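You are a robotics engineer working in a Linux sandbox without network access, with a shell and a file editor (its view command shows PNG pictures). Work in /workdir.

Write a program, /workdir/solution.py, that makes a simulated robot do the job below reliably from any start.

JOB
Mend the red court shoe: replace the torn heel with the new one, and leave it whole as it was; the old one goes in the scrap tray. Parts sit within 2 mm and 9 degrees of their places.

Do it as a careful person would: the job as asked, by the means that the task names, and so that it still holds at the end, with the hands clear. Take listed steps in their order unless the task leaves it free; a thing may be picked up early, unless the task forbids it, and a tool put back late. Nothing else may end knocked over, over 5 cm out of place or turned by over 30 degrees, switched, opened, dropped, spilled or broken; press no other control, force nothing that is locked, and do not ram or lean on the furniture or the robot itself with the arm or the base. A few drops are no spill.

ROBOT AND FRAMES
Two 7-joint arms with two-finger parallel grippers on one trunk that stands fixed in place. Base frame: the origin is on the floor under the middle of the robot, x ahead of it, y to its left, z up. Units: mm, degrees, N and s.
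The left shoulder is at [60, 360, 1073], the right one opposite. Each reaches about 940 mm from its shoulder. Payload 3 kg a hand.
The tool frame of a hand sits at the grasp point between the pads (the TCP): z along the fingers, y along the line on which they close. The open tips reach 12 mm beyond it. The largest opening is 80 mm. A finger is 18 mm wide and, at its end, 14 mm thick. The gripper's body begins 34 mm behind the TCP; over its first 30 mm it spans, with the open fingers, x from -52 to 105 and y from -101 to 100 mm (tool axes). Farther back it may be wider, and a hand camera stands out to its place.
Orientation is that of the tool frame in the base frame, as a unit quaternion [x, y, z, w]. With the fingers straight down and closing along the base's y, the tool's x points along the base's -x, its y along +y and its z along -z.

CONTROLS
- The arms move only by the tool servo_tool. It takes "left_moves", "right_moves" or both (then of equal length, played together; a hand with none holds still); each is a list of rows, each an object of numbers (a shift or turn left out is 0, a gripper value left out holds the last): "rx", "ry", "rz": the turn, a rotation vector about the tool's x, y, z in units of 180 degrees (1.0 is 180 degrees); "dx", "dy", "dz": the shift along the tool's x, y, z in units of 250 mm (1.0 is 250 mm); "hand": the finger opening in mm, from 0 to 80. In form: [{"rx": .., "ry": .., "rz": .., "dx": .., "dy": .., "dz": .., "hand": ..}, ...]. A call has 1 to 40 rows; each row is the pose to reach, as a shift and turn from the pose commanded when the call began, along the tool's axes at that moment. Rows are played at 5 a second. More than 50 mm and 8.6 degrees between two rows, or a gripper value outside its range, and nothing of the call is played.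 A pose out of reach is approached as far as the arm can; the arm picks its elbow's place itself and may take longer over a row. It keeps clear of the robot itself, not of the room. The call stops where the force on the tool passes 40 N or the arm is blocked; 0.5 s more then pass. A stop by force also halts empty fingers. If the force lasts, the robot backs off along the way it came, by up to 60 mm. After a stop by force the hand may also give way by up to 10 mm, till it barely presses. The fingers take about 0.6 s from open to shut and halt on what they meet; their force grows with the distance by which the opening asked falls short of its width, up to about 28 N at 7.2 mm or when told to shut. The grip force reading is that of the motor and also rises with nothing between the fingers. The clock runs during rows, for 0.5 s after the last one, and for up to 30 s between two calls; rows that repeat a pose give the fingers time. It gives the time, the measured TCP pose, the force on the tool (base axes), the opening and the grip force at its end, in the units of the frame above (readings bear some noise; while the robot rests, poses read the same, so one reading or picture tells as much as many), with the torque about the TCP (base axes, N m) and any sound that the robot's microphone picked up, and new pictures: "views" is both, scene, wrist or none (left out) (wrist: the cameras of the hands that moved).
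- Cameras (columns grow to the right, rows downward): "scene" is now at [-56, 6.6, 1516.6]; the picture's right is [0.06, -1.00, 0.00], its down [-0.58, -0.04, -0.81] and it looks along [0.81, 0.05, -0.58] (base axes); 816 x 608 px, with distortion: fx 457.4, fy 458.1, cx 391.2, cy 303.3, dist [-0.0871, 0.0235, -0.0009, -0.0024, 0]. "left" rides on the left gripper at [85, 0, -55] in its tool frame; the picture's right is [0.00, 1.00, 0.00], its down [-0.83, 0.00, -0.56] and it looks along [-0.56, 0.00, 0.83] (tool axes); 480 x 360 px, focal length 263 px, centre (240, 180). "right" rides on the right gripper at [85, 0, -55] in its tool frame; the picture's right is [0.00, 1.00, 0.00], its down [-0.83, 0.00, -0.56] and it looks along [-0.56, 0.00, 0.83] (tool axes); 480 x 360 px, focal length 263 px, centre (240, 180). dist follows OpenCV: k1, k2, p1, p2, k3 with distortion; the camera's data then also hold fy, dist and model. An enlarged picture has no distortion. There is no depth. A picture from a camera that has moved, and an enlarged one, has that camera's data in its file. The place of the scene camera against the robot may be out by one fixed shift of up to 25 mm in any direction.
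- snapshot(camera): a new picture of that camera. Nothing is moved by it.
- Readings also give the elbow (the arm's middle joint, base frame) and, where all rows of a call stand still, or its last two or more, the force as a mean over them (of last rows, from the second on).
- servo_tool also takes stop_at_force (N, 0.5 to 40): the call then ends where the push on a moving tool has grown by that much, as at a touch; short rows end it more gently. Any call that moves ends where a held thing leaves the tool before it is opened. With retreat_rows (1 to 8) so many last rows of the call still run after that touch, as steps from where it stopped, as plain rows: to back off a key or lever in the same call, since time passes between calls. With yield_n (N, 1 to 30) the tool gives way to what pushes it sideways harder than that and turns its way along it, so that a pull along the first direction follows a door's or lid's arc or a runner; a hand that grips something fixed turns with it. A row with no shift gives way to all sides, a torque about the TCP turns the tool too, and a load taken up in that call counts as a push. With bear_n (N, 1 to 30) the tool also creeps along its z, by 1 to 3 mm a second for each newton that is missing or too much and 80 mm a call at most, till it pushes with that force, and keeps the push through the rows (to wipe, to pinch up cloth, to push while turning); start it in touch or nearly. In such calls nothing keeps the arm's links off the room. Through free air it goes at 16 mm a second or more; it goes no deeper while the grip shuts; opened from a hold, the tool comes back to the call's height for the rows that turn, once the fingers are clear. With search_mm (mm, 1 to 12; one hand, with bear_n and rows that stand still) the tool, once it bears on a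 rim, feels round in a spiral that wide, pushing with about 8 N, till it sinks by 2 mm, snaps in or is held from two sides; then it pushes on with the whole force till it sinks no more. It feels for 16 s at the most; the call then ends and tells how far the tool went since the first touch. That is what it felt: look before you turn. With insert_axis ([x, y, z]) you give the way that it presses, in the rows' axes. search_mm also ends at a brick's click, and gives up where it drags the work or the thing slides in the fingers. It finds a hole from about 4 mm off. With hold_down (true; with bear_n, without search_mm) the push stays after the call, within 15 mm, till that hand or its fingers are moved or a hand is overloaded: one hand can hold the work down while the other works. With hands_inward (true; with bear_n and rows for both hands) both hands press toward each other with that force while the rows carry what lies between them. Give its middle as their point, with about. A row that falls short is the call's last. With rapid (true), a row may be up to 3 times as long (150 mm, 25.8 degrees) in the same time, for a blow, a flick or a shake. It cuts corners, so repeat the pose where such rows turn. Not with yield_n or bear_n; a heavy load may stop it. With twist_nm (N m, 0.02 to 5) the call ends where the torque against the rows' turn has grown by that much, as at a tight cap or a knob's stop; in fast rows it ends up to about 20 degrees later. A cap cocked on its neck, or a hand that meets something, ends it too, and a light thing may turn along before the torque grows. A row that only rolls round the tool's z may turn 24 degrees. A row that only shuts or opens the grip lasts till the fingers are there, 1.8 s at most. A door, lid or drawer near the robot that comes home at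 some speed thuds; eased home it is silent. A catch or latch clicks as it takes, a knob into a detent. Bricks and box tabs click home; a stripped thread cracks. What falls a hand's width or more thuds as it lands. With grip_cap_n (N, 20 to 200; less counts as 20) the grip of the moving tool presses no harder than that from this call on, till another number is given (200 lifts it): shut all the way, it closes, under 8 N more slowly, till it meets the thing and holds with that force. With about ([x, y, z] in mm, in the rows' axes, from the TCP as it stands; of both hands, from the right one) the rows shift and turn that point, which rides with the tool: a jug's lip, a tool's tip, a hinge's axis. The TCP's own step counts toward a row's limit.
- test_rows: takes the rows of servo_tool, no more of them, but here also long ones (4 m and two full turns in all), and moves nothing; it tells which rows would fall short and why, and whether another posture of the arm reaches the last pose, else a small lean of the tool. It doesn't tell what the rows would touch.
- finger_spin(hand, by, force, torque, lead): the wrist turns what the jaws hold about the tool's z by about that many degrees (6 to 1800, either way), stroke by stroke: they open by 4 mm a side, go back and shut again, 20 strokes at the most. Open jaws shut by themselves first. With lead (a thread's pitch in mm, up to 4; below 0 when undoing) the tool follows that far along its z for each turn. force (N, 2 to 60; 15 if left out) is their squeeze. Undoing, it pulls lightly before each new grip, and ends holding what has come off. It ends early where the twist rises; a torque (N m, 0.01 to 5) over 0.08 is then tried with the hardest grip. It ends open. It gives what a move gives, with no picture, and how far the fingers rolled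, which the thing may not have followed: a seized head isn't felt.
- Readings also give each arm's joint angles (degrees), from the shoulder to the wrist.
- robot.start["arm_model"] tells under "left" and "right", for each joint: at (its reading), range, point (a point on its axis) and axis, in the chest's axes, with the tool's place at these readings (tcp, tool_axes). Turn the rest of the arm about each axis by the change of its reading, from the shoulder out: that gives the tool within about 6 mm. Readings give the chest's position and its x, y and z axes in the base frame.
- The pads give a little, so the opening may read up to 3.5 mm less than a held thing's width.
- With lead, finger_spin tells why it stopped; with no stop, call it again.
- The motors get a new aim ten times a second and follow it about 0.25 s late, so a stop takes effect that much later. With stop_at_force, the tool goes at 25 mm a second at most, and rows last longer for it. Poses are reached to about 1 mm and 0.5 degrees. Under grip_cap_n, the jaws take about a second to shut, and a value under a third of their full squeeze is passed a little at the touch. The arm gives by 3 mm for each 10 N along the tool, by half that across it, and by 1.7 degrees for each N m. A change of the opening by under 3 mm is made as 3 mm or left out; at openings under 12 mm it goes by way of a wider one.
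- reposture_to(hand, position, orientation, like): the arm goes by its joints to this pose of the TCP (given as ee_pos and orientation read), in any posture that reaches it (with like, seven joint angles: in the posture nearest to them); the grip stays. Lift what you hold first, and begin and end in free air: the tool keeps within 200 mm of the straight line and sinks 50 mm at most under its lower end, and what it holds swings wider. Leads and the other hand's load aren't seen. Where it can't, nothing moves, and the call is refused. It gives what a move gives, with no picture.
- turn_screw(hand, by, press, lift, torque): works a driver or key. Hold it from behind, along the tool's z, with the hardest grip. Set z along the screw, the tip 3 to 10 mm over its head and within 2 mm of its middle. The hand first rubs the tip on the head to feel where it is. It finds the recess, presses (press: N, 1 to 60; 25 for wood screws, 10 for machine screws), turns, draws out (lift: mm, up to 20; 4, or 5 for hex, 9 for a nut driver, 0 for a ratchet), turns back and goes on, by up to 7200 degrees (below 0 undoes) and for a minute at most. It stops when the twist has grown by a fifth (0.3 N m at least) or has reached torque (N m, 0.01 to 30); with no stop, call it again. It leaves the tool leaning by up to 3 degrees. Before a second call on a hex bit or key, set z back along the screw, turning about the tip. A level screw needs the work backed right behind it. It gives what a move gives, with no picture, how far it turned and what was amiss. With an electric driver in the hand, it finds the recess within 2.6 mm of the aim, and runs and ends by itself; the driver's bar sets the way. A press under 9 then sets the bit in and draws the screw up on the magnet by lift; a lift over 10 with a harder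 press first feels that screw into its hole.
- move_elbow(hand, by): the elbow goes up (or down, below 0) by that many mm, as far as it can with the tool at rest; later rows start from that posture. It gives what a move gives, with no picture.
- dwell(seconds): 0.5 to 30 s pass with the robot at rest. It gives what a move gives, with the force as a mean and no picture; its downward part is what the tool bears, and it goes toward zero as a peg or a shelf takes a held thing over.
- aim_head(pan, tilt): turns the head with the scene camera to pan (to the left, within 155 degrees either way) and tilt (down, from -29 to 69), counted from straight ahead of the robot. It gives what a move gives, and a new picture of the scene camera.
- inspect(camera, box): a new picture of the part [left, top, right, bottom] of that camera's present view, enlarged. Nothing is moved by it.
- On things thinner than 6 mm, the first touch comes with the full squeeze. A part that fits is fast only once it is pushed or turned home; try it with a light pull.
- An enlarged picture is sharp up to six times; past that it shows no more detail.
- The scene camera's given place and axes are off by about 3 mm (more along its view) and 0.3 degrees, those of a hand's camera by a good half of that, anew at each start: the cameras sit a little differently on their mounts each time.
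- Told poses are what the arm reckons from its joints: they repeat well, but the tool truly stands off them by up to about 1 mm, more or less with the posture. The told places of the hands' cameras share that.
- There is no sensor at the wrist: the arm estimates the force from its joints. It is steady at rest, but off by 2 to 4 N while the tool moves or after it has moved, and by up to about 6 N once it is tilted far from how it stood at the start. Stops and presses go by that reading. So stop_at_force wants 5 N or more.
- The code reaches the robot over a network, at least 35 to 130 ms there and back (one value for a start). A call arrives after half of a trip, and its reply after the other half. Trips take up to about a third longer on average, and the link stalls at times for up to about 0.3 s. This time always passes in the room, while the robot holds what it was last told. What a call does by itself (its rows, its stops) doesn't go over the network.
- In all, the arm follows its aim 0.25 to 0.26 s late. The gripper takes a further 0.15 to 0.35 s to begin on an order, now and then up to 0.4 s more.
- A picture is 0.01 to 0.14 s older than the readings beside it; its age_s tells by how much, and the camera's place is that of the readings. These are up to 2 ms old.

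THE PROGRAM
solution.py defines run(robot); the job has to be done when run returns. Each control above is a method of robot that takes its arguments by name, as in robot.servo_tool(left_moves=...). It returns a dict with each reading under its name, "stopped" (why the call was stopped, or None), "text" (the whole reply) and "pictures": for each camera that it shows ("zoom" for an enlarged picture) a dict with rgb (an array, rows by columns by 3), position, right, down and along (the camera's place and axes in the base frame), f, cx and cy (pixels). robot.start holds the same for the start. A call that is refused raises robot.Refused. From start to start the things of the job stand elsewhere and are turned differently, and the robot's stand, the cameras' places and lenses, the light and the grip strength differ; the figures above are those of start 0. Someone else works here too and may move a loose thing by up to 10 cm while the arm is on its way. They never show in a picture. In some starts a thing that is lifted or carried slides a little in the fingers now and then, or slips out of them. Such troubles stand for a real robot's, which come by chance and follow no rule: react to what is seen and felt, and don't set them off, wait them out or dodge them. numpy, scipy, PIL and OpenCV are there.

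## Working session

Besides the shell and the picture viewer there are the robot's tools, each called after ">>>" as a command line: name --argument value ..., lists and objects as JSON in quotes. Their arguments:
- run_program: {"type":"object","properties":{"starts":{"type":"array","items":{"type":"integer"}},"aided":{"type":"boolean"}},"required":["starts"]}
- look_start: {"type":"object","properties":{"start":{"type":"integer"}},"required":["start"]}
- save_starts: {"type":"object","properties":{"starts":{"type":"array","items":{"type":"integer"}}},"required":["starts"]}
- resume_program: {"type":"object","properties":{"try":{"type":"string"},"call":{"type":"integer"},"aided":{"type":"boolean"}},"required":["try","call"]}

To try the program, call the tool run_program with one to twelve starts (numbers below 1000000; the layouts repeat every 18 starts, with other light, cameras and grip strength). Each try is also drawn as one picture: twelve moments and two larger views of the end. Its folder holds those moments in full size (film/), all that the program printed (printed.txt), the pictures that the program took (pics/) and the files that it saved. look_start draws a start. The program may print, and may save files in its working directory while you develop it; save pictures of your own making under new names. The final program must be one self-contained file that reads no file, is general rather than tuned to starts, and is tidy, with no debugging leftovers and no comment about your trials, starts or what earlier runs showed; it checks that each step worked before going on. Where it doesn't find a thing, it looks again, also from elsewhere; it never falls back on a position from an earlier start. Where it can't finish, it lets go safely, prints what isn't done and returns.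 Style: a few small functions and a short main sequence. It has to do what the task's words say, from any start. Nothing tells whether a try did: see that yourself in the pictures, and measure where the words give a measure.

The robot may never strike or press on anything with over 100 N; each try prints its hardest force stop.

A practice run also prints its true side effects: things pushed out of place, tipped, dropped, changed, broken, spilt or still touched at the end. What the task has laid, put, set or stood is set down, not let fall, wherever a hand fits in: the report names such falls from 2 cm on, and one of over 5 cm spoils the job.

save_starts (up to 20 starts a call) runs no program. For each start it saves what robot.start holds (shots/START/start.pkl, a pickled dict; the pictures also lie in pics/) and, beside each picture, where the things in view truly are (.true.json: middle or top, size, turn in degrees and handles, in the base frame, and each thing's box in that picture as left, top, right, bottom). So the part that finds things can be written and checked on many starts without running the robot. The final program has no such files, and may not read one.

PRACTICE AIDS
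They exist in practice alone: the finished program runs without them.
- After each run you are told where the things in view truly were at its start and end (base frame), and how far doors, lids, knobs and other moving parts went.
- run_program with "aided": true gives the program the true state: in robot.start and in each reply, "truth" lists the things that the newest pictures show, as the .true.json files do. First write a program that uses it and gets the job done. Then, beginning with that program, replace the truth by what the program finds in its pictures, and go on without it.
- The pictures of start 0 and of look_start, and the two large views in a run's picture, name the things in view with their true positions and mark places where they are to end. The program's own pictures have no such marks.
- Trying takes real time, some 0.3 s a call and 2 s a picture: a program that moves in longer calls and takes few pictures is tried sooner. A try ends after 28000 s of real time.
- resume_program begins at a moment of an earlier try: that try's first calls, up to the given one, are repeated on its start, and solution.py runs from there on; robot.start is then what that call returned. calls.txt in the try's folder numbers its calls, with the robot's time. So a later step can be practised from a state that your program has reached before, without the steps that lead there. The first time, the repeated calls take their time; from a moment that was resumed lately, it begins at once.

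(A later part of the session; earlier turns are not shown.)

```bash
cd /workdir; cat src/d_shop.py src/e_job.py
```

```text
# ---------------------------------------------------------------- the workplace

LEAST_ROOM, AMPLE_ROOM = 4, 14


class Workplace:
    """The two arms, and what is known of the things on the bench."""

    def __init__(self, robot):
        self.robot = robot
        self.arms = self.left, self.right = Arm(robot, "left"), Arm(robot, "right")
        self.scene_error = np.zeros(3)
        self.places = {}
        self.handled = None

    @property
    def seat(self):
        return self.places[STAND]

    @property
    def bench(self):
        return self.seat[2, 3] - SEAT_HEIGHT

    def on_bench(self, along, before):
        return carry(self.seat, (along, before, -SEAT_HEIGHT))

    def holder(self):
        return next((arm for arm in self.arms if arm.load), None)

    def clearance(self, points):
        """How far the points are from the things on the bench, other than the part being handled."""
        least = np.inf
        for shape, place in self.places.items():
            for pose, low, high in shape.boxes if shape is not self.handled else ():
                local = carry(inv(place @ pose), points)
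                out = np.maximum(low - local, local - high)
                least = min(least, (norm(np.maximum(out, 0), axis=1) + np.minimum(out.max(1), 0)).min())
        return least

    def room(self, arm, pose, fingers=True):
        """The margin that an arm has at a pose, against obstacles and the end of its reach."""
        hand = carry(pose, HAND)
        room = min(arm.spare_reach(pose) + 12, arm.spare_reach(lifted(pose, 70)) + 12, hand[:, 2].min() - self.bench)
        if room < -20:
            return room
        return min(room, self.clearance(hand), self.clearance(carry(pose, FINGERS)) + 6 if fingers else np.inf)

    def raised(self, pose):
        """The pose, lifted as far as the hand needs to be clear."""
        while self.clearance(carry(pose, np.r_[HAND, FINGERS])) < LEAST_ROOM:
            pose = lifted(pose, 15)
        return pose

    def travel(self, arm, goal, opening=None):
        """Go to the goal over the lowest level that is clear."""
        points = np.r_[HAND, FINGERS, carry(arm.in_hand, arm.load.corners) if arm.load else FINGERS]
        lowest = min(arm.pose[2, 3], goal[2, 3])
        for level in np.arange(lowest, max(lowest + 1, self.seat[2, 3] + 120), 10):
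            start, end = (lifted(pose, max(0, level - pose[2, 3])) for pose in (arm.pose, goal))
            way = [carry(pose, points) for pose in [start] + arm.line(start, end, 20)]
            gaps = [min(self.clearance(there), there[:, 2].min() - self.bench) for there in way]
            if min(gaps) >= np.clip(min(gaps[0], gaps[-1]), LEAST_ROOM, AMPLE_ROOM):
                break
        arm.move(start, end, goal, opening=opening)

    def withdraw(self, but=None):
        for arm in self.arms:
            if arm is not but and not near(arm.pose, arm.rest, 10, 10):
                self.travel(arm, arm.rest)

    def overview(self, point, size):
        """Turn the head to the point and enlarge what lies around it."""
        x, y, z = point - self.robot.start["pictures"]["scene"]["position"]
        reply = self.robot.aim_head(pan=np.degrees(np.arctan2(y, x)), tilt=np.degrees(np.arctan2(-z, np.hypot(x, y))))
        picture = enlarge(self.robot, "scene", reply["pictures"]["scene"], point, size)
        picture["position"] -= self.scene_error
        return picture

    def views(self):
        """Pictures of the bench: first from the head, then from the hands."""
        self.withdraw()
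        for along, size in (100, 280), (-60, 170), (160, 170), (380, 200):
            yield self.overview(self.on_bench(along, 70), size), along, size
        for arm, along in (self.right, -100), (self.right, 60), (self.left, 220), (self.left, 380):
            self.withdraw(but=arm)
            self.travel(arm, grip_at(self.on_bench(along, 150) + (0, 0, 280)))
            yield arm.look_past(self.on_bench(along, 60), 150), along, 100

    def guesses(self, shape, points, turns=ALL_ROUND):
        """The ways in which a thing may lie over the points of the bench, grouped by tilt."""
        return [[shape.resting(frame(yaw=turn, pitch=tilt) @ frame(yaw=roll), np.r_[point[:2], self.bench + height])
                 for point, turn, roll in product(points, turns, (0, 90, 180, 270) if tilt % 180 else (0,))]
                for tilt, height in shape.rests]

    def survey(self, *shapes):
        """Look for things on the bench, past the shoe and the other heel, till all are seen well."""
        merits = dict.fromkeys(shapes, 0.12)
        for picture, along, size in self.views():
            for pose, low, high in STAND.boxes:
                hide(picture, self.seat @ pose, list(product(*zip(low, high))))
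            for heel in {HEEL, TORN} & set(self.places) - set(shapes):
                hide(picture, self.places[heel], 1.1 * heel.corners)
            tiles = [self.on_bench(along + x, 55) for x in np.arange(-1, 1.1, 1 if size < 250 else 0.67) * size]
            for shape in [shape for shape in shapes if merits[shape] < 0.3]:
                pose, merit = match(shape, [picture], self.guesses(shape, tiles), 100)
                if merit > merits[shape]:
                    self.places[shape], merits[shape] = pose, merit
            if min(merits.values()) >= 0.3:
                break

    def place_of(self, shape):
        if shape not in self.places:
            self.survey(shape)
        if shape not in self.places:
            raise Trouble(f"the {shape.name} is not to be seen")
        return self.places[shape]

    def measure(self, arm, shape, groups, hover, radius):
        """A thing's pose from two close looks, the second from the hover pose; None if it is not there."""
        self.withdraw(but=arm)
        asides = [self.raised(lifted(hover, 20) @ frame((0, side, 0))) for side in (50, -50)]
        pictures = []
        for pose in max(asides, key=lambda aside: min(arm.spare_reach(aside), 0) - aside[2, 3]), self.raised(hover):
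            self.travel(arm, pose)
            pictures.append(arm.look_past(carry(groups[0][0], shape.middle), shape.size + radius))
        pose, merit = match(shape, pictures, groups, radius)
        return pose if merit > 0.2 else None

    def locate(self, arm, shape, hover):
        """Measure how a thing lies on the bench; if it has gone, forget its place."""
        was = self.places[shape]
        groups = self.guesses(shape, [carry(was, shape.middle)], range(0, 360, 10))
        self.places[shape] = self.measure(arm, shape, groups, hover, 30)
        if self.places[shape] is None:
            del self.places[shape]
            raise Setback(f"the {shape.name} is not where it was")
        return self.places[shape]


# ---------------------------------------------------------------- handling

LEANS = 12, 21, -10, -30, -50
NUDGES = (0, 0), (1.5, 0), (-1.5, 0), (0, 1.3), (0, -1.3), (3, 0), (-3, 0)
SOLE_PRESS = frame((100, -4, 4), 180, roll=40) @ grip_at((0, 0, 0), lean=10)


def grip_on(part, pose, turn=0, lean=12):
    """A grip on the part's handle, in the part's frame, as deep as what lies under it allows."""
    handle = carry(pose, part.handle)
    floor = carry(pose, HEAD.corners if part is TIP else part.corners)[:, 2].min()
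    depth = (handle[2] - floor - 1 - 9 * abs(np.sin(np.radians(lean)))) / np.cos(np.radians(lean))
    heading = yaw_of(pose, 2 if 20 < tilt_of(pose) < 160 else 0)
    return inv(pose) @ grip_at(handle, heading + turn, lean) @ frame((0, 0, min(8, depth)))


def askew(grip):
    """Zero for fingers that close square to the part's sides."""
    return 1 - np.abs(grip[:2, 1]).max()


def across(grip, low, high):
    """Whether the fingers close across the part's axis, with a lean against it between low and high."""
    return abs(grip[2, 1]) < 0.15 and low < lean_of(grip) < high


def close_on(arm, part, pose, grip):
    """Come down around a part and close the fingers on it."""
    grasp = pose @ grip
    arm.move(lifted(grasp, 22), opening=2 * part.width)
    arm.feel(grasp)
    if near(arm.pose, grasp, 3):
        arm.fingers(0)
        if arm.holds(part):
            off_middle = carry(inv(arm.pose) @ pose, part.handle)[1]
            arm.load, arm.in_hand = part, shifted(inv(arm.pose) @ pose, (0, -off_middle, 0))
            return
        arm.fingers(2 * part.width)
    arm.rise(HOVER)
    raise Setback(f"the fingers did not get hold of the {part.name}")


def let_go(arm):
    part, arm.load = arm.load, None
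    arm.fingers(max(2 * part.width, arm.width + 16))
    arm.rise(HOVER, 15)


def placings(arm, points, leans):
    """The poses in which the held part can be put on the points, with the hand at these leans."""
    return [arm.load.resting(grip_at((0, 0, 0), turn, lean) @ arm.in_hand, point)
            for point, turn, lean in product(points, ALL_ROUND, leans)]


def best_goal(work, arm, goals, merit=lambda goal: AMPLE_ROOM):
    """The nearest of the goals for the held part that leave room for the hand and have merit."""
    def worth(goal):
        room = min(work.room(arm, arm.aim_for(goal)), AMPLE_ROOM)
        return (room if room < LEAST_ROOM else min(room, merit(goal))) - sum(apart(arm.pose, arm.aim_for(goal))) / 150

    goal = max(goals, key=worth)
    if work.room(arm, arm.aim_for(goal)) < 0:
        raise Trouble(f"there is no room to put the {arm.load.name} down")
    return goal


def set_down(work, arm, goal):
    """Carry the held part to the goal, lower it till it stands, and let it go."""
    work.travel(arm, lifted(arm.aim_for(goal), 30))
    work.places[arm.load] = goal
    if not arm.feel(lifted(arm.aim_for(goal), -15)):
        raise Setback(f"nothing bears the {arm.load.name}")
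    let_go(arm)


def put_aside(work, arm, leans, **merit):
    """Set the held part down on a free spot of the bench."""
    others = [(carry(pose, shape.middle), shape.size) for shape, pose in work.places.items()
              if shape not in (STAND, LEAFLET, arm.load)]
    spots = [work.on_bench(along, 120) for along in range(-20, 300, 30)] + [work.on_bench(320, 70)]
    spots = [spot for spot in spots if all(norm(spot - middle) > size + 45 for middle, size in others)]
    set_down(work, arm, best_goal(work, arm, placings(arm, spots, leans), **merit))


def fetch(work, part, suits):
    """Lift a part off the bench with an arm and grip that suit, and give the arm.

    Where none of these has room, the part is put on a better spot instead.
    """
    def room(option, pose):
        return work.room(option[0], pose @ option[1])

    def worth(option):
        return min(room(option, was), AMPLE_ROOM) - 40 * askew(option[1]) - abs(lean_of(was @ option[1]) - 12) / 20

    work.handled, was = part, work.place_of(part)
    options = [(arm, grip_on(part, was, turn, lean)) for arm, turn, lean in product(work.arms[::-1], ALL_ROUND, LEANS)]
    wanted = [option for option in options if suits(*option)]
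    direct = [option for option in wanted if room(option, was) >= LEAST_ROOM]
    arm, grip = max(direct or [option for option in options if abs(option[1][2, 1]) < 0.6], key=worth)
    pose = work.locate(arm, part, lifted(was @ grip, HOVER))
    if not near(pose, was, 8, 8):
        raise Setback(f"the {part.name} lies otherwise than it seemed")
    if not wanted or room((arm, grip), pose) < 0:
        raise Trouble(f"there is no room for a hand at the {part.name}")
    close_on(arm, part, pose, grip)
    arm.rise(HOVER)
    if direct:
        return arm
    put_aside(work, arm, [lean_of(arm.pose)], merit=lambda goal: max(room(option, goal) for option in wanted))
    raise Setback(f"the {part.name} is hard to get at")


def stand_up(work, part):
    """Turn a part that lies on its side till it tips onto its foot."""
    arm = fetch(work, part, lambda arm, grip: across(grip, -100, 70))
    leans = [lean for lean in (-65, -55, -45, 20, 33) if abs(lean - lean_of(inv(arm.in_hand))) < 42]
    put_aside(work, arm, leans, merit=lambda goal: AMPLE_ROOM - tilt_of(goal) / 10)
    raise Setback(f"the {part.name} keeps falling over")


def insert(work, arm, goal, depth, rest):
    """Lower the held part onto or into its counterpart, till at most the rest of the depth is left."""
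    work.places[arm.load] = goal
    for nudge in NUDGES:
        arm.check_grip()
        aim = shifted(arm.aim_for(goal), frame(yaw=yaw_of(arm.pose))[:3, :2] @ nudge)
        arm.move(lifted(aim, depth + 10))
        arm.move(lifted(aim, depth + 5))
        if arm.feel(lifted(aim, -8), 5, 1.5) and abs(arm.pose[2, 3] - aim[2, 3]) < rest:
            return aim
        arm.move(lifted(aim, depth + 25), step=5)
    part = arm.load
    put_aside(work, arm, [lean_of(arm.pose)])
    raise Setback(f"the {part.name} does not go into its place")


def fetch_for_seat(work, part):
    """Take an upright part squarely, so that the hand has room at the shoe; give the arm and the seat as it sees it."""
    arm = work.holder() or fetch(work, part, lambda arm, grip: askew(grip) < 0.01 and across(grip, 10, 23)
                                 and work.room(arm, work.seat @ grip, fingers=False) >= AMPLE_ROOM)
    hover = lifted(arm.aim_for(work.seat), 40 - part.corners[:, 2].min())
    bore = work.measure(arm, BORE, [[work.seat]], hover, 7)
    if bore is None:
        raise Setback("the post is not to be seen")
    return arm, shifted(work.seat, np.r_[(bore - work.seat)[:2, 3], 0])


def tip_on_shoe(work, radius=6):
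    """The pose of the tip if it sticks in the heel, home or not."""
    hover = lifted(work.seat @ grip_at((0, 0, 0)), HOVER + 10)
    return work.measure(work.right, HEAD, [[work.seat], [lifted(work.seat, 8)]], hover, radius)


# ---------------------------------------------------------------- the job

def find_stand(work):
    """find the shoe's stand"""
    for arm in work.arms:
        arm.calibrate()
    for side in 0, 300, -300:
        picture = work.overview(np.array([700, side, BENCH + 50]), 300)
        guesses = [frame((x, side + y, BENCH + SEAT_HEIGHT), yaw)
                   for x, y, yaw in product((600, 800), (-200, 0, 200), range(0, 360, 10))]
        seat, merit = match(STAND, [picture], [guesses], 100)
        if merit > 0.2:
            work.places[STAND] = seat
            guesses = [seat @ frame((along, -80, -SEAT_HEIGHT)) for along in range(0, 200, 50)]
            work.places[LEAFLET] = match(LEAFLET, [picture], [guesses], 30)[0]
            return work.survey(BLOCK, TRAY, HEEL)
    raise Trouble("the stand is not to be seen")


def find_seat(work):
    """find the shoe's heel"""
    seat = tip_on_shoe(work, 45)
    if seat is None:
        raise Setback("the heel tip is not to be seen")
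    work.scene_error = (work.seat - seat)[:3, 3]
    work.places = {shape: shifted(pose, -work.scene_error) for shape, pose in work.places.items()}
    seat = tip_on_shoe(work)
    if seat is None:
        raise Setback("the heel tip is not to be seen")
    work.places[STAND] = work.places[TIP] = seat


def pull_tip(work):
    """pull the tip out of the torn heel"""
    left, right = work.arms
    tip = work.places.pop(TIP) if TIP in work.places else None if right.load else tip_on_shoe(work)
    if tip is None:
        return
    press = work.seat @ SOLE_PRESS
    work.travel(left, lifted(press, 50), opening=0)
    left.move(lifted(press, 15))
    try:
        if not left.feel(lifted(press, -15)):
            raise Setback("the left hand did not meet the sole")
        left.rise(-12, 2)
        close_on(right, TIP, tip, grip_on(TIP, tip))
        right.rise(30, 2)
    finally:
        left.rise(60)


def park_tip(work):
    """park the tip in the drilled block"""
    right = work.right
    if not right.load:
        if tilt_of(work.place_of(TIP)) > 135:
            raise Trouble("pin up")
        if tilt_of(work.place_of(TIP)) > 65:
            stand_up(work, TIP)
        fetch(work, TIP, lambda arm, grip: arm is right and across(grip, -45, 23))
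    block = work.place_of(BLOCK)
    goal = best_goal(work, right, [frame(block[:3, 3], turn) for turn in ALL_ROUND])
    block = work.locate(right, BLOCK, lifted(right.aim_for(goal), HOVER))
    insert(work, right, frame(block[:3, 3], yaw_of(goal)), PIN_LENGTH, 4)
    let_go(right)


def scrap_torn_heel(work):
    """put the torn heel into the scrap tray"""
    right, work.handled = work.right, TORN
    work.place_of(TRAY)
    if not right.load:
        grip = grip_on(TORN, work.seat)
        work.travel(right, lifted(work.seat @ grip, HOVER), opening=2 * TORN.width)
        close_on(right, TORN, work.seat, grip)
        right.rise(HEEL_HEIGHT + 20, 6)
    goal = best_goal(work, right, placings(right, [carry(work.places[TRAY], (0, 0, 4 - TRAY_HEIGHT))], [12]))
    tray = work.locate(right, TRAY, lifted(right.aim_for(goal), HOVER + 40))
    set_down(work, right, TORN.resting(goal, carry(tray, (0, 0, 4 - TRAY_HEIGHT))))


def fit_new_heel(work):
    """put the new heel over the post"""
    if not work.holder() and tilt_of(work.place_of(HEEL)) > 60:
        stand_up(work, HEEL)
    arm, seat = fetch_for_seat(work, HEEL)
    insert(work, arm, seat, HEEL_HEIGHT, 3)
    let_go(arm)
    del work.places[HEEL]


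def fit_tip(work):
    """click the tip into the new heel"""
    if not work.holder() and tilt_of(work.place_of(TIP)) > 20:
        park_tip(work)
    arm, seat = fetch_for_seat(work, TIP)
    aim = insert(work, arm, seat, PIN_LENGTH, 10.3)
    arm.feel(lifted(aim, -18), 20, 1)
    let_go(arm)
    tip_on_shoe(work)


def persist(work, step):
    """Repeat a step till it ends without a setback."""
    for _ in range(9):
        try:
            return step(work)
        except Setback:
            pass
    step(work)


def run(robot):
    work = Workplace(robot)
    for step in find_stand, find_seat, pull_tip, park_tip, scrap_torn_heel, fit_new_heel, fit_tip:
        persist(work, step)
    work.withdraw()
```

```bash
cd /workdir; cat dev/wrap.py dev/build.sh dev/sum.py dev/fits.sh dev/sub.py dev/mont.py; nproc; free -g
```

```text
# ================= development wrapper (not part of the solution)
import pickle, sys, time, traceback
np.set_printoptions(suppress=True, precision=1, linewidth=220)
_LOG = open("log.txt", "w", buffering=1); _print = print
def print(*a, **k): _print(*a, file=_LOG)
_D = dict(n=0, truth={}, calls=0, log=[], t=0)
_ALIAS = {"heel tip": "small heel tip", "heel tip's head": "small heel tip"}

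class _Proxy:
    def __init__(s, robot):
        s._r = robot; s.Refused = robot.Refused; s.start = dict(robot.start)
        s._note(robot.start)
        pics = dict(s.start.get("pictures") or {})
        for c in ("scene", "left", "right"):
            if c not in pics: pics[c] = robot.snapshot(camera=c)["pictures"][c]
        s.start["pictures"] = pics
    def _note(s, r):
        t = r.get("truth") or []
        if isinstance(t, dict): t = t.get("things", [])
        for o in t:
            if "centre" in o:
                was = _D["truth"].get(o["name"])
                if was and norm(np.subtract(was["centre"], o["centre"])) > 8 and not any(a.load and _ALIAS.get(a.load.name, a.load.name) == o["name"] for a in _D.get("arms", ())):
                    print(f"   MOVED {o['name']} @{was['call']} {was['centre']} y{was['yaw']} -> @{_D['calls']} {o['centre']} y{o['yaw']} t{o['tilt']}")
                _D["truth"][o["name"]] = dict(o, call=_D["calls"])
    def __getattr__(s, name):
        f = getattr(s._r, name)
        def call(**kw):
            r = f(**kw); _D["calls"] += 1; s._note(r); _D["t"] = r.get("time", _D["t"])
            if name == "servo_tool":
                side = "left" if "left_moves" in kw else "right"; rows = kw[side + "_moves"]
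                ex = [l for l in r["text"].split("\n") if not l.startswith(("left", "right", "time", "chest", "head pan", "stop"))]
                if "stop_at_force" in kw or r["stopped"] or ex or "hand" in rows[0] or VERBOSE:
                    print(f"   #{_D['calls']} t{r['time']:.0f} {side[0]} n{len(rows)}", "g%s" % kw.get("stop_at_force", ""), np.array(r[side + "_ee_pos"]), "F", np.array(r[side + "_contact_force"]),
                          "w", r[side + "_grip_width"], (r["stopped"] or "")[:70], ex or "")
            for arm in _D.get("arms", ()):
                o = arm.load and _D["truth"].get(_ALIAS.get(arm.load.name, arm.load.name))
                if o and o["call"] == _D["calls"]:
                    H = arm.pose.copy()
                    if arm.side + "_ee_pos" in r: H = frame(r[arm.side + "_ee_pos"]); H[:3, :3] = Rotation.from_quat(r[arm.side + "_orientation"]).as_matrix()
                    v = np.r_[carry(inv(H), o["centre"]), o["tilt"], (o["yaw"] - yaw_of(H @ DOWN) + 180) % 360 - 180]
                    if norm(v - _D.get("held", 0)) > 1.6: print(f"   #{_D['calls']} t{_D['t']:.0f} HELD {arm.load.name} {v} hand z {H[2,3]:.0f}"); _D["held"] = v
            return r
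        return call
VERBOSE = False

def _tr(shape):
    o = _D["truth"].get(_ALIAS.get(shape.name, shape.name))
    return f"truth@{o['call']} {np.array(o['centre'])} y{o['yaw']:.0f} t{o['tilt']:.0f}" if o else ""
def _show(p):
    return f"{p[:3,3]} ypr {Rotation.from_matrix(p[:3,:3]).as_euler('ZYX', degrees=True)}"
def _slim(p): return {k: v for k, v in p.items() if k != "planes"}
def _draw(shape, pose, pic):
    im = np.ascontiguousarray(pic["rgb"]).copy(); im[pic["hidden"] > 0, 2] = 160
    pts = outline(shape, pose, pic, pic["hidden"], shape.grain / 2)[0]
    for u in project(pic, carry(pose, pts)) if len(pts) else (): cv2.circle(im, tuple(np.round(u * 16).astype(int)), 14, (0, 255, 0), -1, shift=4)
    _D["n"] += 1; cv2.putText(im, f"{_D['n']} {shape.name}", (4, 16), 0, .55, (255, 255, 0), 1)
    cv2.imwrite(f"fit{_D['n']:02d}.jpg", im[..., ::-1]); return _D["n"]
_match, _refine = match, refine
_IN = [0]
def _name(shape): return [k for k, v in globals().items() if v is shape][0]
def match(shape, pictures, groups, radius):
    _IN[0] = 1; t0 = time.process_time(); p, m = _match(shape, pictures, groups, radius); _IN[0] = 0
    _D["log"].append(("match", _name(shape), [_slim(q) for q in pictures], groups, radius, p, m, dict(_D["truth"])))
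    print(f" match {shape.name} r{radius} merit {m:.2f} {time.process_time() - t0:.0f}s", _show(p), "mid", carry(p, shape.middle), _tr(shape), [_draw(shape, p, q) for q in pictures]); return p, m
def refine(shape, pose, pictures, slack, reach, axes):
    p, sh = _refine(shape, pose, pictures, slack, reach, axes)
    if not _IN[0]:
        _D["log"].append(("refine", _name(shape), [_slim(q) for q in pictures], pose, slack, reach, axes, p, sh, dict(_D["truth"])))
        print(f" refine {shape.name} share {sh:.2f}", f"in tool {(inv(axes) @ pose)[:3,3]} -> {(inv(axes) @ p)[:3,3]} rot", np.degrees(Rotation.from_matrix((inv(axes) @ p @ inv(pose) @ axes)[:3, :3]).as_rotvec()), [_draw(shape, p, q) for q in pictures])
    return p, sh
def _traced(f):
    def g(*a, **k):
        print(f"== {f.__name__} #{_D['calls']} t{_D['t']:.0f}", *([a[0].side, "turn", round(yaw_of(a[3] @ DOWN)), "lean", round(lean_of(a[3])), "world", round(yaw_of(a[2] @ a[3] @ DOWN)), round(lean_of(a[2] @ a[3]))] if f.__name__ == "close_on" else [_show(a[2])] if f.__name__ == "set_down" else []))
        try: r = f(*a, **k)
        except Trouble as e:
            if not hasattr(e, "_seen"): e._seen = 1; print("   !!", type(e).__name__, e)
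            raise
        return r
    g.__name__, g.__doc__ = f.__name__, f.__doc__
    return g
for _n in "find_stand find_seat pull_tip park_tip scrap_torn_heel fit_new_heel fit_tip insert close_on set_down stand_up turn_over".split():
    if _n in globals(): globals()[_n] = _traced(globals()[_n])
_init = Workplace.__init__
def _init2(self, robot): _init(self, robot); _D["arms"] = self.left, self.right; _D["work"] = self
Workplace.__init__ = _init2
_run = run
def run(robot):
    P = _Proxy(robot)
    try: (globals().get("_custom") or _run)(P)
    except Exception as e: traceback.print_exc(file=_LOG); _print("EXC", repr(e))
    finally:
        pickle.dump(_D["log"], open("log.pkl", "wb"))
        print("calls", _D["calls"], "time", _D["t"])
#!/bin/bash
cd /workdir
cat src/[a-z]_*.py > solution.py
[ "$1" = dev ] && cat dev/wrap.py >> solution.py
[ -n "$2" ] && cat "$2" >> solution.py
python3 -m py_compile solution.py && wc -l solution.py
import sys,glob,re
for d in sorted(glob.glob(f'runs/{sys.argv[1]}_*'),key=lambda s:int(s.split('start')[1])):
    L=open(d+'/log.txt').read().split('\n'); out=[]; step=''
    for l in L:
        if l.startswith('== ') and l.split()[1] not in('close_on','insert','set_down'): step=l.split()[1]
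        if '!!' in l and (not out or out[-1]!=f'{step}:{l.strip()[3:70]}'): out.append(f'{step}:{l.strip()[3:70]}')
        if 'MOVED' in l: out.append(l.strip()[:120])
    print(d.split('start')[1], L[-2], 'picks',sum('== close_on' in l for l in L),'pokes',sum(' g5 ' in l and 'stopped' in l for l in L),'snap',sum('snap' in l for l in L),'|',' ; '.join(out)[:int(sys.argv[2]) if len(sys.argv)>2 else 500])
#!/bin/bash
# fits.sh RUN COLS W ids...
r=/workdir/runs/$1; c=$2; w=$3; shift 3
f=""; if [ $# = 0 ]; then f=$(ls $r/fit*.jpg); else for i in "$@"; do f="$f $r/fit$(printf %02d $i).jpg"; done; fi
python3 - $c $w $f <<'P'
import sys,cv2,numpy as np
c,w=int(sys.argv[1]),int(sys.argv[2]); ims=[cv2.resize(cv2.imread(f),(w,w*3//4),interpolation=cv2.INTER_AREA) for f in sys.argv[3:]]
while len(ims)%c: ims.append(np.zeros_like(ims[0]))
cv2.imwrite('/workdir/pics/m.png',np.vstack([np.hstack(ims[i:i+c]) for i in range(0,len(ims),c)]))
P
def sub(f,*pairs):
    s=open(f).read()
    for a,b in zip(pairs[::2],pairs[1::2]):
        assert s.count(a)==1,(f,a,s.count(a)); s=s.replace(a,b)
    open(f,'w').write(s)
import sys
from PIL import Image, ImageDraw
def mont(out, files, cols=3, w=600):
    ims=[Image.open(f).convert('RGB') for f in files]
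    h=int(w*.75)
    rows=(len(ims)+cols-1)//cols
    W=Image.new('RGB',(cols*w,rows*h))
    for i,(im,f) in enumerate(zip(ims,files)):
        s=min(w/im.width,h/im.height); im=im.resize((int(im.width*s),int(im.height*s)),Image.LANCZOS)
        ImageDraw.Draw(im).text((3,3),f.replace('runs/','').replace('pics/',''),fill=(255,255,0))
        W.paste(im,((i%cols)*w,(i//cols)*h))
    W.save(out)
if __name__=='__main__':
    mont('/workdir/pics/m.png',sys.argv[3:],int(sys.argv[1]),int(sys.argv[2]))
2
               total        used        free      shared  buff/cache   available
Mem:               3           0           3           0           0           3
Swap:              0           0           0
```

View /workdir/start0/pics/000_scene.png

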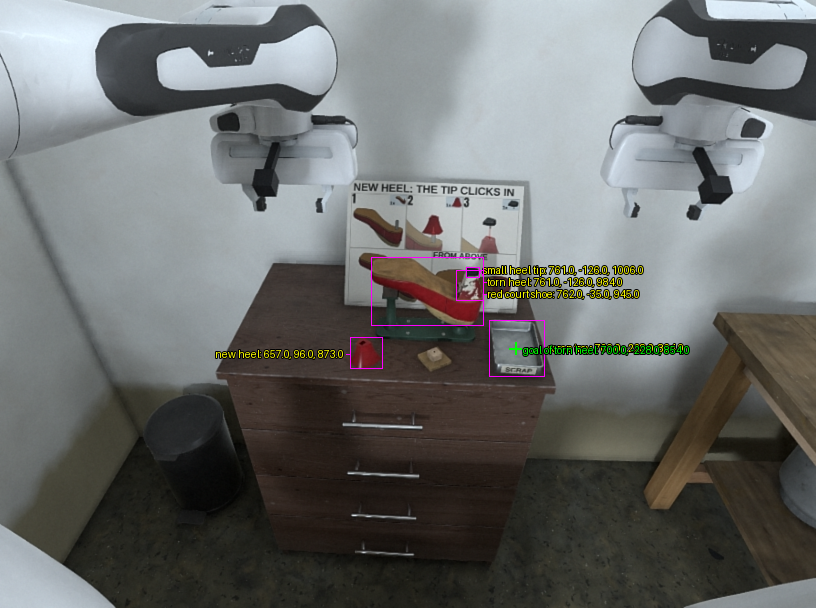

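```bash
cd /workdir; cut -c1-230 runs/019_start22/log.txt | head -120; ls shots | tr '\n' ' '; ls shots/0 shots/0/pics 2>/dev/null
```

```text
== find_stand #0 t0
   #1 t3 l n11 g [ 446.7  380.1 1191.8] F [-0.3 -1.  -0.8] w 80.0  
 refine finger pads share 0.79 in tool [0. 0. 0.] -> [ 1.1 -0.9  0.3] rot [-0.  0.  0.] [1]
   #3 t4 r n6 g [ 447.2 -379.6 1192.4] F [-1.1 -1.5  0.4] w 80.0  
 refine finger pads share 0.78 in tool [0. 0. 0.] -> [-1.  -1.7 -0.1] rot [-0.  0.  0.] [2]
 match shoe stand r100 merit 0.40 2s [ 725.3 -163.2 1007. ] ypr [90.4  0.   0. ] mid [724.6 -72.7 898.5]  [3]
 match leaflet r30 merit 0.10 0s [784.5 -92.9 850. ] ypr [90.9  0.   0. ] mid [846.5 -91.9 982.5]  [4]
 match drilled block r100 merit 0.48 2s [ 618.4 -133.6  874. ] ypr [23.5  0.   0. ] mid [ 618.4 -133.6  862. ] truth@8 [ 606. -144.  862.] y-67 t0 [5]
 match scrap tray r100 merit 0.39 0s [ 712.  -270.3  878. ] ypr [-175.    0.   -0.] mid [ 712.  -270.3  864. ] truth@8 [ 702. -279.  864.] y-86 t0 [6]
 match new heel r100 merit 0.75 2s [685.2 151.  896. ] ypr [-26.2  -0.   -0. ] mid [685.9 150.7 873. ] truth@8 [676. 137. 873.] y-27 t0 [7]
== find_seat #8 t8
 match heel tip's head r45 merit 0.73 0s [ 710.7 -176.4 1007.2] ypr [90.  0.  0.] mid [ 710.7 -176.2 1011.4] truth@12 [ 711. -176. 1006.] y90 t0 [8, 9]
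 match heel tip's head r6 merit 0.72 0s [ 710.7 -176.5 1007.1] ypr [90.1  0.   0. ] mid [ 710.7 -176.2 1011.3] truth@16 [ 711. -176. 1006.] y90 t0 [10, 11]
== pull_tip #16 t22
   #17 t28 l n24 g [ 708.3  -74.1 1072.7] F [ 2.4 -1.8  0.3] w 0.0  
   #19 t32 l n16 g6 [ 706.8  -74.9 1025. ] F [ 3.  -1.2  0.6] w 0.0 stopped in row 9 (left hand): the force on the tool changed by as much 
== close_on #20 t34 right turn 0 lean 12 world 90 12
   #21 t35 r n3 g [ 710.1 -178.1 1044.3] F [-1.6 -1.2  0.3] w 50.0  
   #22 t38 r n13 g6 [ 710.8 -178.9 1021.8] F [ 0.3 -1.5  0.4] w 50.0  
   #23 t40 r n5 g [ 710.8 -178.9 1022.2] F [ 0.2 -1.4  0.4] w 24.6  
   #24 t44 r n17 g [ 710.7 -178.6 1051.9] F [ 0.1  0.2 -1.7] w 24.6  ['heard: pop']
   #24 t44 HELD heel tip [ 0.7 -0.3 16.1  0.  -0. ] hand z 1052
== park_tip #25 t46
 match drilled block r30 merit 0.67 0s [ 605.5 -144.9  874.4] ypr [-157.3   -0.    -0. ] mid [ 605.5 -144.9  862.4] truth@30 [ 606. -144.  862.] y-67 t0 [12, 13]
== insert #30 t57
 refine heel tip share 0.82 in tool [ 0.7  0.  15.3] -> [ 0.8  0.6 14.5] rot [-0.5  0.4  0. ] [14]
   #34 t62 r n18 g5 [ 602.9 -145.9  888.6] F [-0.4 -0.6  0.8] w 24.6 stopped in row 14 (right hand): the force on the tool changed by as mu 
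   #35 t64 r n5 g [ 602.9 -145.9  888.6] F [-0.3 -0.7  0.4] w 49.6  
== scrap_torn_heel #36 t66
   #37 t70 r n15 g [ 709.8 -177.2 1052.5] F [ 0.7 -0.9 -1. ] w 57.6  
== close_on #37 t70 right turn 0 lean 12 world 90 12
   #38 t70 r n2 g [ 711.1 -177.2 1028.7] F [-1.2 -0.9 -0.2] w 57.6  
   #39 t74 r n12 g6 [ 711.2 -177.3 1007.2] F [ 0.1 -0.9  1.2] w 57.6  
   #40 t76 r n5 g [ 711.3 -177.4 1007.3] F [-0.4 -0.5  1.2] w 29.2  
   #41 t79 HELD torn heel [ 3.3  0.  22.3  0.  -0.2] hand z 1072
   #42 t81 HELD torn heel [ 4.  -0.9 25.6  1.  -0.3] hand z 1006
 match scrap tray r30 merit 0.41 0s [ 701.3 -280.2  876.8] ypr [3.8 0.  0. ] mid [ 701.3 -280.2  862.8] truth@45 [ 702. -279.  864.] y-86 t0 [15, 16]
== set_down #45 t83 [ 701.  -280.8  899.1] ypr [60.   0.2  0.3]
   #47 t88 r n24 g6 [ 700.9 -281.4  904.3] F [-1.  -2.2  0.7] w 27.8 stopped in row 16 (right hand): the force on the tool changed by as mu 
   #48 t90 r n5 g [ 700.9 -281.4  904.3] F [-0.8 -2.1  0.5] w 57.8  
== fit_new_heel #49 t92
 match new heel r30 merit 0.79 0s [675.7 136.8 895.7] ypr [-26.8   0.   -0. ] mid [676.3 136.4 872.7] truth@53 [676. 137. 873.] y-27 t0 [17, 18]
== close_on #53 t99 right turn 0 lean 12 world -27 12
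   #54 t100 r n2 g [675.6 137.8 917.6] F [-1.4 -1.3 -0.4] w 57.8  
   #55 t103 r n13 g6 [675.3 137.5 894.7] F [-0.2 -1.2 -0.5] w 57.8  
   #56 t105 r n5 g [675.2 136.9 895. ] F [-0.6 -0.1 -0.8] w 30.0  
   #57 t106 r n6 g [675.3 137.5 940.3] F [ 0.  -0.7 -1.6] w 0.0 stopped in row 6 (right hand): the held thing left the tool; the comma 
   #57 t106 HELD new heel [ 6.3  5.2 67.5  0.  -2.2] hand z 940
   !! Setback the new heel slipped out of the right hand
== fit_new_heel #57 t106
 match new heel r30 merit 0.79 0s [684.3 138.7 895.6] ypr [-28.3   0.   -0. ] mid [685.  138.3 872.6] truth@61 [685. 139. 873.] y-29 t0 [19, 20]
   !! Setback the new heel lies otherwise than it seemed
== fit_new_heel #61 t110
 match new heel r30 merit 0.81 0s [684.1 138.8 895.7] ypr [-28.4   0.   -0. ] mid [684.7 138.4 872.7] truth@65 [685. 139. 873.] y-29 t0 [21, 22]
== close_on #65 t113 right turn 0 lean 12 world -28 12
   #66 t115 r n2 g [683.  139.4 917.5] F [ 0.2 -0.6 -0.5] w 58.6  
   #67 t118 r n13 g6 [683.4 139.5 896. ] F [-0.9 -0.7  1.5] w 58.6  
   #68 t120 r n5 g [683.9 139.1 895.8] F [-2.1  0.2  0.3] w 29.4  
   #69 t121 HELD new heel [ 2.6  0.1 23.   0.  -0.7] hand z 941
 match post's bore r7 merit 0.88 0s [ 709.6 -179.6 1011. ] ypr [90.1  0.   0. ] mid [ 709.6 -179.6 1010. ]  [23, 24]
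== insert #73 t129
 refine new heel share 0.87 in tool [-0.3 -0.   0.1] -> [-0.7  0.1 -0.7] rot [0.1 0.  0.3] [25]
   #77 t133 r n37 g5 [ 709.5 -180.4 1052.9] F [-0.5 -0.9  0.3] w 29.4 stopped in row 7 (right hand): the force on the tool changed by as muc 
 refine new heel share 0.86 in tool [-0.3 -0.   0.1] -> [-0.8  0.1 -0.8] rot [ 0.1  0.2 -0.2] [26]
   #80 t136 HELD new heel [ 3.  -0.3 21.9  1.   0.1] hand z 1063
   #82 t139 r n37 g5 [ 709.6 -182.  1052.8] F [-1.3  0.2  0.8] w 29.4 stopped in row 7 (right hand): the force on the tool changed by as muc 
 refine new heel share 0.86 in tool [-0.3 -0.   0.1] -> [-0.8  0.2 -0.8] rot [ 0.1  0.1 -0.1] [27]
   #87 t150 r n37 g5 [ 709.9 -178.7 1006.7] F [ 0.3 -1.   2.6] w 29.3  
   #87 t150 HELD new heel [ 2.2 -0.1 22.8  0.  -0.3] hand z 1007
   #88 t152 r n5 g5 [ 709.4 -178.9 1006.7] F [ 0.8 -1.2  1.5] w 29.3 stopped in row 3 (right hand): the force on the tool changed by as muc 
   #89 t154 r n5 g [ 709.4 -178.9 1006.7] F [ 0.  -2.   0.8] w 58.3  
== fit_tip #90 t155
 match heel tip r30 merit 0.54 1s [ 604.5 -144.8  874. ] ypr [30.8  0.   0. ] mid [ 604.7 -144.7  872.1] truth@94 [ 605. -144.  872.] y30 t0 [28, 29]
== close_on #94 t161 right turn 0 lean 21 world 31 21
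   #95 t163 r n2 g [ 600.7 -147.1  911.5] F [-1.  -1.6  0. ] w 50.3  
   #96 t166 r n12 g6 [ 601.2 -147.3  890.3] F [-0.4  0.   1.4] w 50.3  
   #97 t168 r n5 g [ 601.1 -147.4  890.3] F [-0.2 -0.7  0.1] w 23.4  
   #98 t170 HELD heel tip [ 1.5 -0.3 18.8  0.  -0.9] hand z 935
== set_down #98 t170 [590.2 -46.9 862.1] ypr [29.9  0.  -0.2]
   #100 t177 r n24 g6 [586.9 -48.6 878. ] F [ 0.2 -1.6 -0.5] w 23.4 stopped in row 17 (right hand): the force on the tool changed by as mu 
   #101 t179 r n5 g [586.9 -48.6 878. ] F [ 0.2 -1.6 -0.5] w 50.4  
   !! Setback the heel tip is hard to get at
== fit_tip #102 t181
 match heel tip r30 merit 0.32 1s [599.7 -42.1 856.7] ypr [123.5  -2.5  46.4] mid [598.4 -42.5 855.4] truth@106 [597. -42. 857.] y30 t43 [30, 31]
   !! Setback the heel tip lies otherwise than it seemed
== fit_tip #106 t184
== park_tip #106 t184
 match heel tip r30 merit 0.54 1s [598.2 -42.4 858.4] ypr [117.6   0.5  42.6] mid [597.  -42.7 857.1] truth@110 [597. -42. 857.] y30 t43 [32, 33]
== close_on #110 t189 right turn -142 lean 54 world -5 17
   #111 t192 r n3 g [600.4 -40.9 888. ] F [ 0.9 -1.1 -1.8] w 50.4  
   #112 t194 r n12 g6 [600.3 -40.6 866.3] F [-0.4 -0.9  0.5] w 50.4  
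   #113 t196 r n5 g [600.5 -39.9 869.9] F [-1.1 -0.7  5.2] w 24.0  
   #114 t198 HELD heel tip [12.9 -5.4  2.9 90.  -1.3] hand z 911
   !! Setback the heel tip slipped out of the right hand
== fit_tip #114 t198
== park_tip #114 t198
   MOVED small heel tip @114 [588.0, -45.0, 905.0] y-6.0 -> @115 [579.0, 0.0, 925.0] y12.0 t90
   MOVED small heel tip @116 [579.0, 0.0, 925.0] y12.0 -> @117 [590.0, -49.0, 905.0] y12.0 t90
 match heel tip r30 merit 0.05 1s [620.3 -23.9 859.6] ypr [132.6  83.8 -32.9] mid [622.1 -24.3 859.2] truth@118 [590. -49. 905.] y12 t90 [34, 35]
   !! Setback the heel tip is not where it was
== fit_tip #118 t202
   MOVED small heel tip @118 [590.0, -49.0, 905.0] y12.0 -> @119 [437.0, -388.0, 1186.0] y0.0 t90
 match heel tip r100 merit 0.30 28s [ 756.2 -310.9  874.1] ypr [-179.9    0.     0. ] mid [ 755.9 -310.9  872.3] truth@121 [ 437. -388. 1185.] y0 t90 [36]
 match heel tip r100 merit 0.24 20s [ 629.6 -241.6  862.8] ypr [149.2 -76.2 168.6] mid [ 630.9 -242.8  863.5] truth@123 [ 437. -388. 1186.] y0 t90 [37]
 match heel tip r100 merit 0.26 21s [ 627.8 -246.3  863.1] ypr [  55.7   20.9 -109.6] mid [ 629.5 -246.9  863.6] truth@125 [ 437. -388. 1186.] y-1 t91 [38]
 match heel tip r100 merit 0.12 23s [545.9 327.9 859.2] ypr [140.1  -4.6  59. ] mid [544.6 326.9 858.2] truth@127 [ 437. -388. 1186.] y-1 t91 [39]
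   MOVED small heel tip @127 [437.0, -388.0, 1186.0] y-1.0 -> @128 [548.0, -282.0, 1137.0] y-1.0 t90
 match heel tip r100 merit 0.28 22s [ 593.4 -360.9  859.2] ypr [ -0.1 -24.2 -61.3] mid [ 594.  -362.5  858.5] truth@129 [ 548. -282. 1137.] y-1 t90 [40]
   MOVED small heel tip @129 [548.0, -282.0, 1137.0] y-1.0 -> @130 [547.0, -123.0, 1136.0] y-1.0 t91
 match heel tip r100 merit 0.26 22s [ 755.3 -305.9  874.1] ypr [3.5 0.  0. ] mid [ 755.5 -305.8  872.3] truth@131 [ 547. -123. 1136.] y-1 t91 [41]
   MOVED small heel tip @131 [547.0, -123.0, 1136.0] y-1.0 -> @132 [436.0, -386.0, 1187.0] y-2.0 t91
 match heel tip r100 merit 0.12 22s [ 603.2 -118.9  863.3] ypr [-56.5  61.7  79.9] mid [ 604.6 -117.7  862.9] truth@134 [ 436. -386. 1187.] y-1 t91 [42]
 match heel tip r100 merit 0.23 23s [651.3 358.1 859.2] ypr [171.9  10.9 -91.7] mid [651.3 359.9 859.2] truth@136 [ 436. -386. 1187.] y-1 t91 [43]
   MOVED small heel tip @137 [436.0, -386.0, 1187.0] y-1.0 -> @138 [701.0, -313.0, 962.0] y91.0 t90
   MOVED small heel tip @139 [701.0, -313.0, 962.0] y91.0 -> @140 [749.0, -311.0, 942.0] y92.0 t90
 match heel tip r30 merit 0.15 1s [ 725.8 -276.4  847.1] ypr [-128.7   54.1 -106.2] mid [ 724.  -275.8  847.2] truth@141 [ 749. -311.  942.] y92 t90 [44, 45]
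   !! Setback the heel tip is not where it was
== fit_tip #141 t417
   MOVED small heel tip @141 [749.0, -311.0, 942.0] y92.0 -> @142 [436.0, -385.0, 1186.0] y-2.0 t91
 match heel tip r100 merit 0.32 29s [ 756.  -310.9  874.1] ypr [150.1   0.   -0. ] mid [ 755.8 -310.8  872.3] truth@144 [ 436. -385. 1186.] y-2 t91 [46]
0 1 10 11 12 13 14 15 16 17 2 3 4 5 6 7 8 9 shots/0:
pics
start.pkl

shots/0/pics:
000_left.json
000_left.png
000_left.true.json
000_right.json
000_right.png
000_right.true.json
000_scene.json
000_scene.png
000_scene.true.json
```

```bash
cd /workdir; for r in runs/01[4-8]_*; do echo "$r: $(grep -h HELD $r/log.txt 2>/dev/null | sed -e 's/ *#[0-9]* t[0-9]* HELD //' -e 's/hand z//' -e 's/  */ /g' -e 's/small //' | tr '\n' ';' | cut -c1-900)"; done | grep '\[' | cut -c1-900
```

```text
runs/014_start18: heel tip [ 6.3 0.5 15.9 1. 0.2] 1053;
runs/014_start19: heel tip [ 3. 0.9 17.3 1. 0.3] 1054;
runs/014_start20: heel tip [ 5.4 0. 15.7 0. -0.4] 1052;
runs/014_start21: heel tip [ 7.9 -0.9 17.3 0. -0. ] 1054;
runs/014_start22: heel tip [ 6.3 0.1 16.7 1. 0. ] 1053;
runs/014_start23: heel tip [ 5.9 0.6 16.3 1. -1.1] 1053;
runs/014_start24: heel tip [ 4.1 -0.2 16.5 1. 0.2] 1052;
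runs/014_start25: heel tip [ 6. -0.2 15.8 1. 0. ] 1053;
runs/014_start26: heel tip [ 3.2 0.5 16.9 1. -0.3] 1053;
runs/014_start27: heel tip [ 6.4 -0.1 14.7 0. 0.1] 1052;
runs/014_start28: heel tip [ 4.4 -0.2 17.1 1. 0. ] 1053;
runs/014_start29: heel tip [ 6. -0.3 16. 1. -0.4] 1053;
runs/015_start18: heel tip [ 5.7 -0.3 15.6 1. 1.3] 1053;torn heel [ 5.4 0.5 22.2 1. 1.5] 1073;new heel [ 3.4 0.5 22.1 0. -0.4] 941;new heel [ 4.2 0.1 26.5 2. -0.2] 1102;new heel [ 4.4 -0.2 26.7 0. -0.4] 1062;heel tip [ 5.4 -0.3 16.5 1. -0.8] 934;
runs/015_start20: heel tip [ 5.5 -0.6 15.1 1. -0. ] 1052;heel tip [ 4.5 0.1 16.1 0. 0.1] 889;torn heel [ 4.2 0.1 22.2 1. -0.3] 1072;new heel [ 4. -1.6 21. 0. 134.2] 939;new heel [ 5.1 -2.2 21.3 9. 134.1] 1191;new heel [-539. 366.3 -25.8 9. 60. ] 944;new heel [ 4.9 -2.2 20.3 9. 134.1] 1191;new heel [-539. 366.3 -25.8 9. 60. ] 944;new heel [ 4.8 -1.8 20.9 9. 134.1] 1191;new heel [-453.4 208.9 110.3 9. 43.5] 1103;new heel [ 4.9 -2.2 20.3 9. 134.1] 1191;new heel [-453.4 208.9 110.3 9. 43.5] 1103;new heel [ 4. -2.1 20.8 9. 134.1] 1191;new heel [-460.7 260.1 89.2 9. 43.6] 1081;new heel [ 3.9 -2.2 20.5 9. 134.1] 1191;new heel [-460.7 260.1 89.2 9. 43.6] 1081;new heel [ 3.9 -2.2 20.5 9. 134.1] 1191;new heel [-460.7 260.1 89.2 9. 43.6] 1081;new heel [ 4.9 -2.1 20.6 9. 134.1] 1191;new heel [-465.4 271.8 60.4 9. 45.1] 1069;new heel [ 4.8 -2. 20.8 9. 134.1] 1191;new heel [-465.3 273.5 57.6 9. 45.3] 
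runs/016_start19: heel tip [ 2.7 0.2 17.7 1. -0.9] 1054;heel tip [ 6. 0.3 17.1 4. -1. ] 912;torn heel [ 2. -0.1 25.8 0. 0.9] 1076;new heel [ 2.8 0.5 26.9 0. -0.9] 944;new heel [ 2. 0.7 25. 1. -0.7] 1114;heel tip [ 4.2 0.5 17. 1. 1.1] 934;heel tip [ 2.8 0.3 17.2 0. 1. ] 1047;heel tip [ 1.9 0.8 12.4 0. -0. ] 1018;
runs/016_start20: heel tip [ 4.6 0.3 15.4 1. -0.1] 1052;heel tip [ 5.4 -1.1 16.2 1. -0.1] 1067;torn heel [ 4. 0.6 21.5 1. -0.4] 1071;new heel [ 4.2 -1.8 20.7 0. 134.3] 939;
runs/016_start21: heel tip [ 7.2 -0.3 16.3 1. 0.1] 1054;heel tip [ 6. -0.4 17.2 1. -0.5] 950;heel tip [ 5.5 -0.3 16.6 3. 0.1] 911;torn heel [ 4.7 -0.4 19. 1. 0.1] 1069;new heel [ 2.1 0.2 20.7 0. -10.7] 938;new heel [ 3.9 0.5 20.7 1. -10.6] 1109;heel tip [ 6.1 -0.9 15. 2. 0.2] 934;heel tip [ 8. -0. 14.8 2. 0.3] 1083;heel tip [ 8.4 -0.4 15.1 0. -0. ] 1046;heel tip [10.3 -0.5 6.9 37. -1.2] 1024;
runs/016_start22: heel tip [ 6.7 0.1 15.5 1. 0.1] 1053;heel tip [ 7. -0.5 16.1 4. 0.1] 1067;heel tip [ 7.7 0.8 16.3 4. -0.6] 934;heel tip [ 7.7 0.7 15.8 1. -0.4] 914;torn heel [ 3.7 -0.2 22. 1. 1. ] 1073;
runs/016_start23: heel tip [ 5.9 0.5 16.8 1. -1.2] 1053;heel tip [ 7.6 0.2 16.8 1. -1. ] 952;
runs/016_start24: heel tip [ 6.3 -0.3 16.2 1. -0.3] 1053;torn heel [ 3.7 -0.2 22.1 1. -0.1] 1073;new heel [ 4.9 -0.3 24.1 0. 89.1] 942;heel tip [ 5.3 0.5 15.1 0. 0.8] 933;
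runs/016_start25: heel tip [ 7.3 -0.4 15.8 1. -0.7] 1053;torn heel [ 5.6 -0.5 23.4 0. 0.4] 1073;new heel [ 4.8 0.1 20.6 0. -178.6] 939;new heel [ 4.3 0.2 20.5 6. -178.8] 945;new heel [ 6.2 0.2 21.1 0. -177.9] 895;new heel [ 4.3 0.3 21.1 0. 90.5] 939;new heel [ 4.3 -0.2 21. 3. 91.2] 1065;new heel [ 3.4 0.1 20. 3. 92. ] 1051;
runs/016_start26: heel tip [ 4.2 0.4 17.2 1. -0.1] 1054;heel tip [ 4.6 -1. 17.9 1. -0.1] 1068;torn heel [ 2.7 0.3 24.5 0. -0.2] 1076;new heel [ 2.1 -1.2 25.5 1. 91. ] 942;new heel [ 2. 0.2 25.2 1. 93.1] 1115;new heel [ 2.4 0.5 25.2 4. 93.8] 1070;new heel [ 3.2 1. 25.1 2. 93.9] 1086;
runs/016_start27: heel tip [ 6.9 -0.5 15.4 1. -1.2] 1052;torn heel [ 5.8 -0.4 21.1 0. 0. ] 1072;new heel [ 4.9 0.8 21.3 0. 90.2] 940;heel tip [ 7. 0.2 15. 1. 0.5] 934;
runs/016_start28: heel tip [ 3.3 0.3 17. 1. -0.1] 1053;torn heel [ 4.3 -0.2 26.2 2. 0.2] 1074;torn heel [ 3.8 0.2 26.7 0. -0.4] 903;new heel [19.6 -0.8 64.9 0. 89.1] 940;
runs/016_start29: heel tip [ 5.6 -0.1 16.7 0. 0.3] 1052;heel tip [ 4.6 -0.3 16. 1. -0.1] 953;torn heel [ 4.5 -0.1 22.3 0. 0.2] 1072;new heel [ 5.5 -0.4 20.1 0. 179.1] 940;new heel [ 5.7 -0.8 20.2 6. 179.5] 943;new heel [ 6.9 -0. 20.6 0. 179.6] 894;new heel [ 6.1 -0.9 19.6 0. 90.6] 938;new heel [ 7.4 -1.2 19.4 1. 90.1] 1093;heel tip [ 7. -0.1 16.3 0. 0.4] 934;
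runs/016_start30: heel tip [ 5.4 0.5 15.7 1. 0.2] 1052;heel tip [ 5.1 -0.7 15.4 0. 0.2] 933;heel tip [ 6. 0.2 15.8 1. 0.7] 907;heel tip [ 5. -0.4 15.5 0. -0. ] 912;torn heel [ 3.9 -0.3 21.5 0. -0.2] 1071;new heel [45.8 4. 54.4 0. 61.8] 940;
runs/018_start21: heel tip [ 5.4 -0.4 18. 0. 0.1] 1054;heel tip [ 6.6 -0.4 17.5 4. -0.3] 954;torn heel [ 4.5 -0.2 26.2 3. 0.3] 1073;torn heel [ 3.7 -0.3 27.4 0. -0.2] 904;new heel [ 1. 0.3 24. 0. -9.1] 941;new heel [ 3.3 0.9 26.2 1. -6.6] 1112;new heel [ 3. 0.5 27. 0. -2.9] 1010;new heel [ 2.6 -0.2 27.2 1. -4.4] 1065;new heel [ 3.4 -0.5 27.1 0. -2.7] 1010;new heel [ 2.9 0.4 26.9 2. -4.2] 1065;new heel [ 4.3 -0.4 27.3 7. -3.8] 1046;new heel [ 3.3 -0.1 29.4 9. -2.1] 1064;new heel [ 3. -0.6 30.8 8. -2.5] 1051;new heel [25. 2.4 77.5 0. -6.7] 1065;
runs/018_start24: heel tip [ 4.1 -0. 15.8 1. -0.4] 1052;torn heel [ 3.6 -0.3 23.3 0. -0.3] 1073;new heel [ 5.6 -0.1 23.3 0. 90.7] 942;new heel [ 3.6 0.4 22.7 7. 90.9] 1041;new heel [ 4.4 -0. 23.3 6. 91.9] 1079;new heel [ 5.1 0. 22.5 1. 91.9] 1054;new heel [ 4.9 0.2 23.6 0. 92.8] 1079;new heel [ 5.3 0.1 24.2 2. 93.4] 1008;new heel [ 5.2 0.2 24.6 0. 93.2] 1009;new heel [ 5.1 0.8 24.3 2. 93.9] 1064;
```

```bash
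cd /workdir; dev/fits.sh 019_start22 3 480 23 24 25 14 4 28
```

```text
(no output)
```

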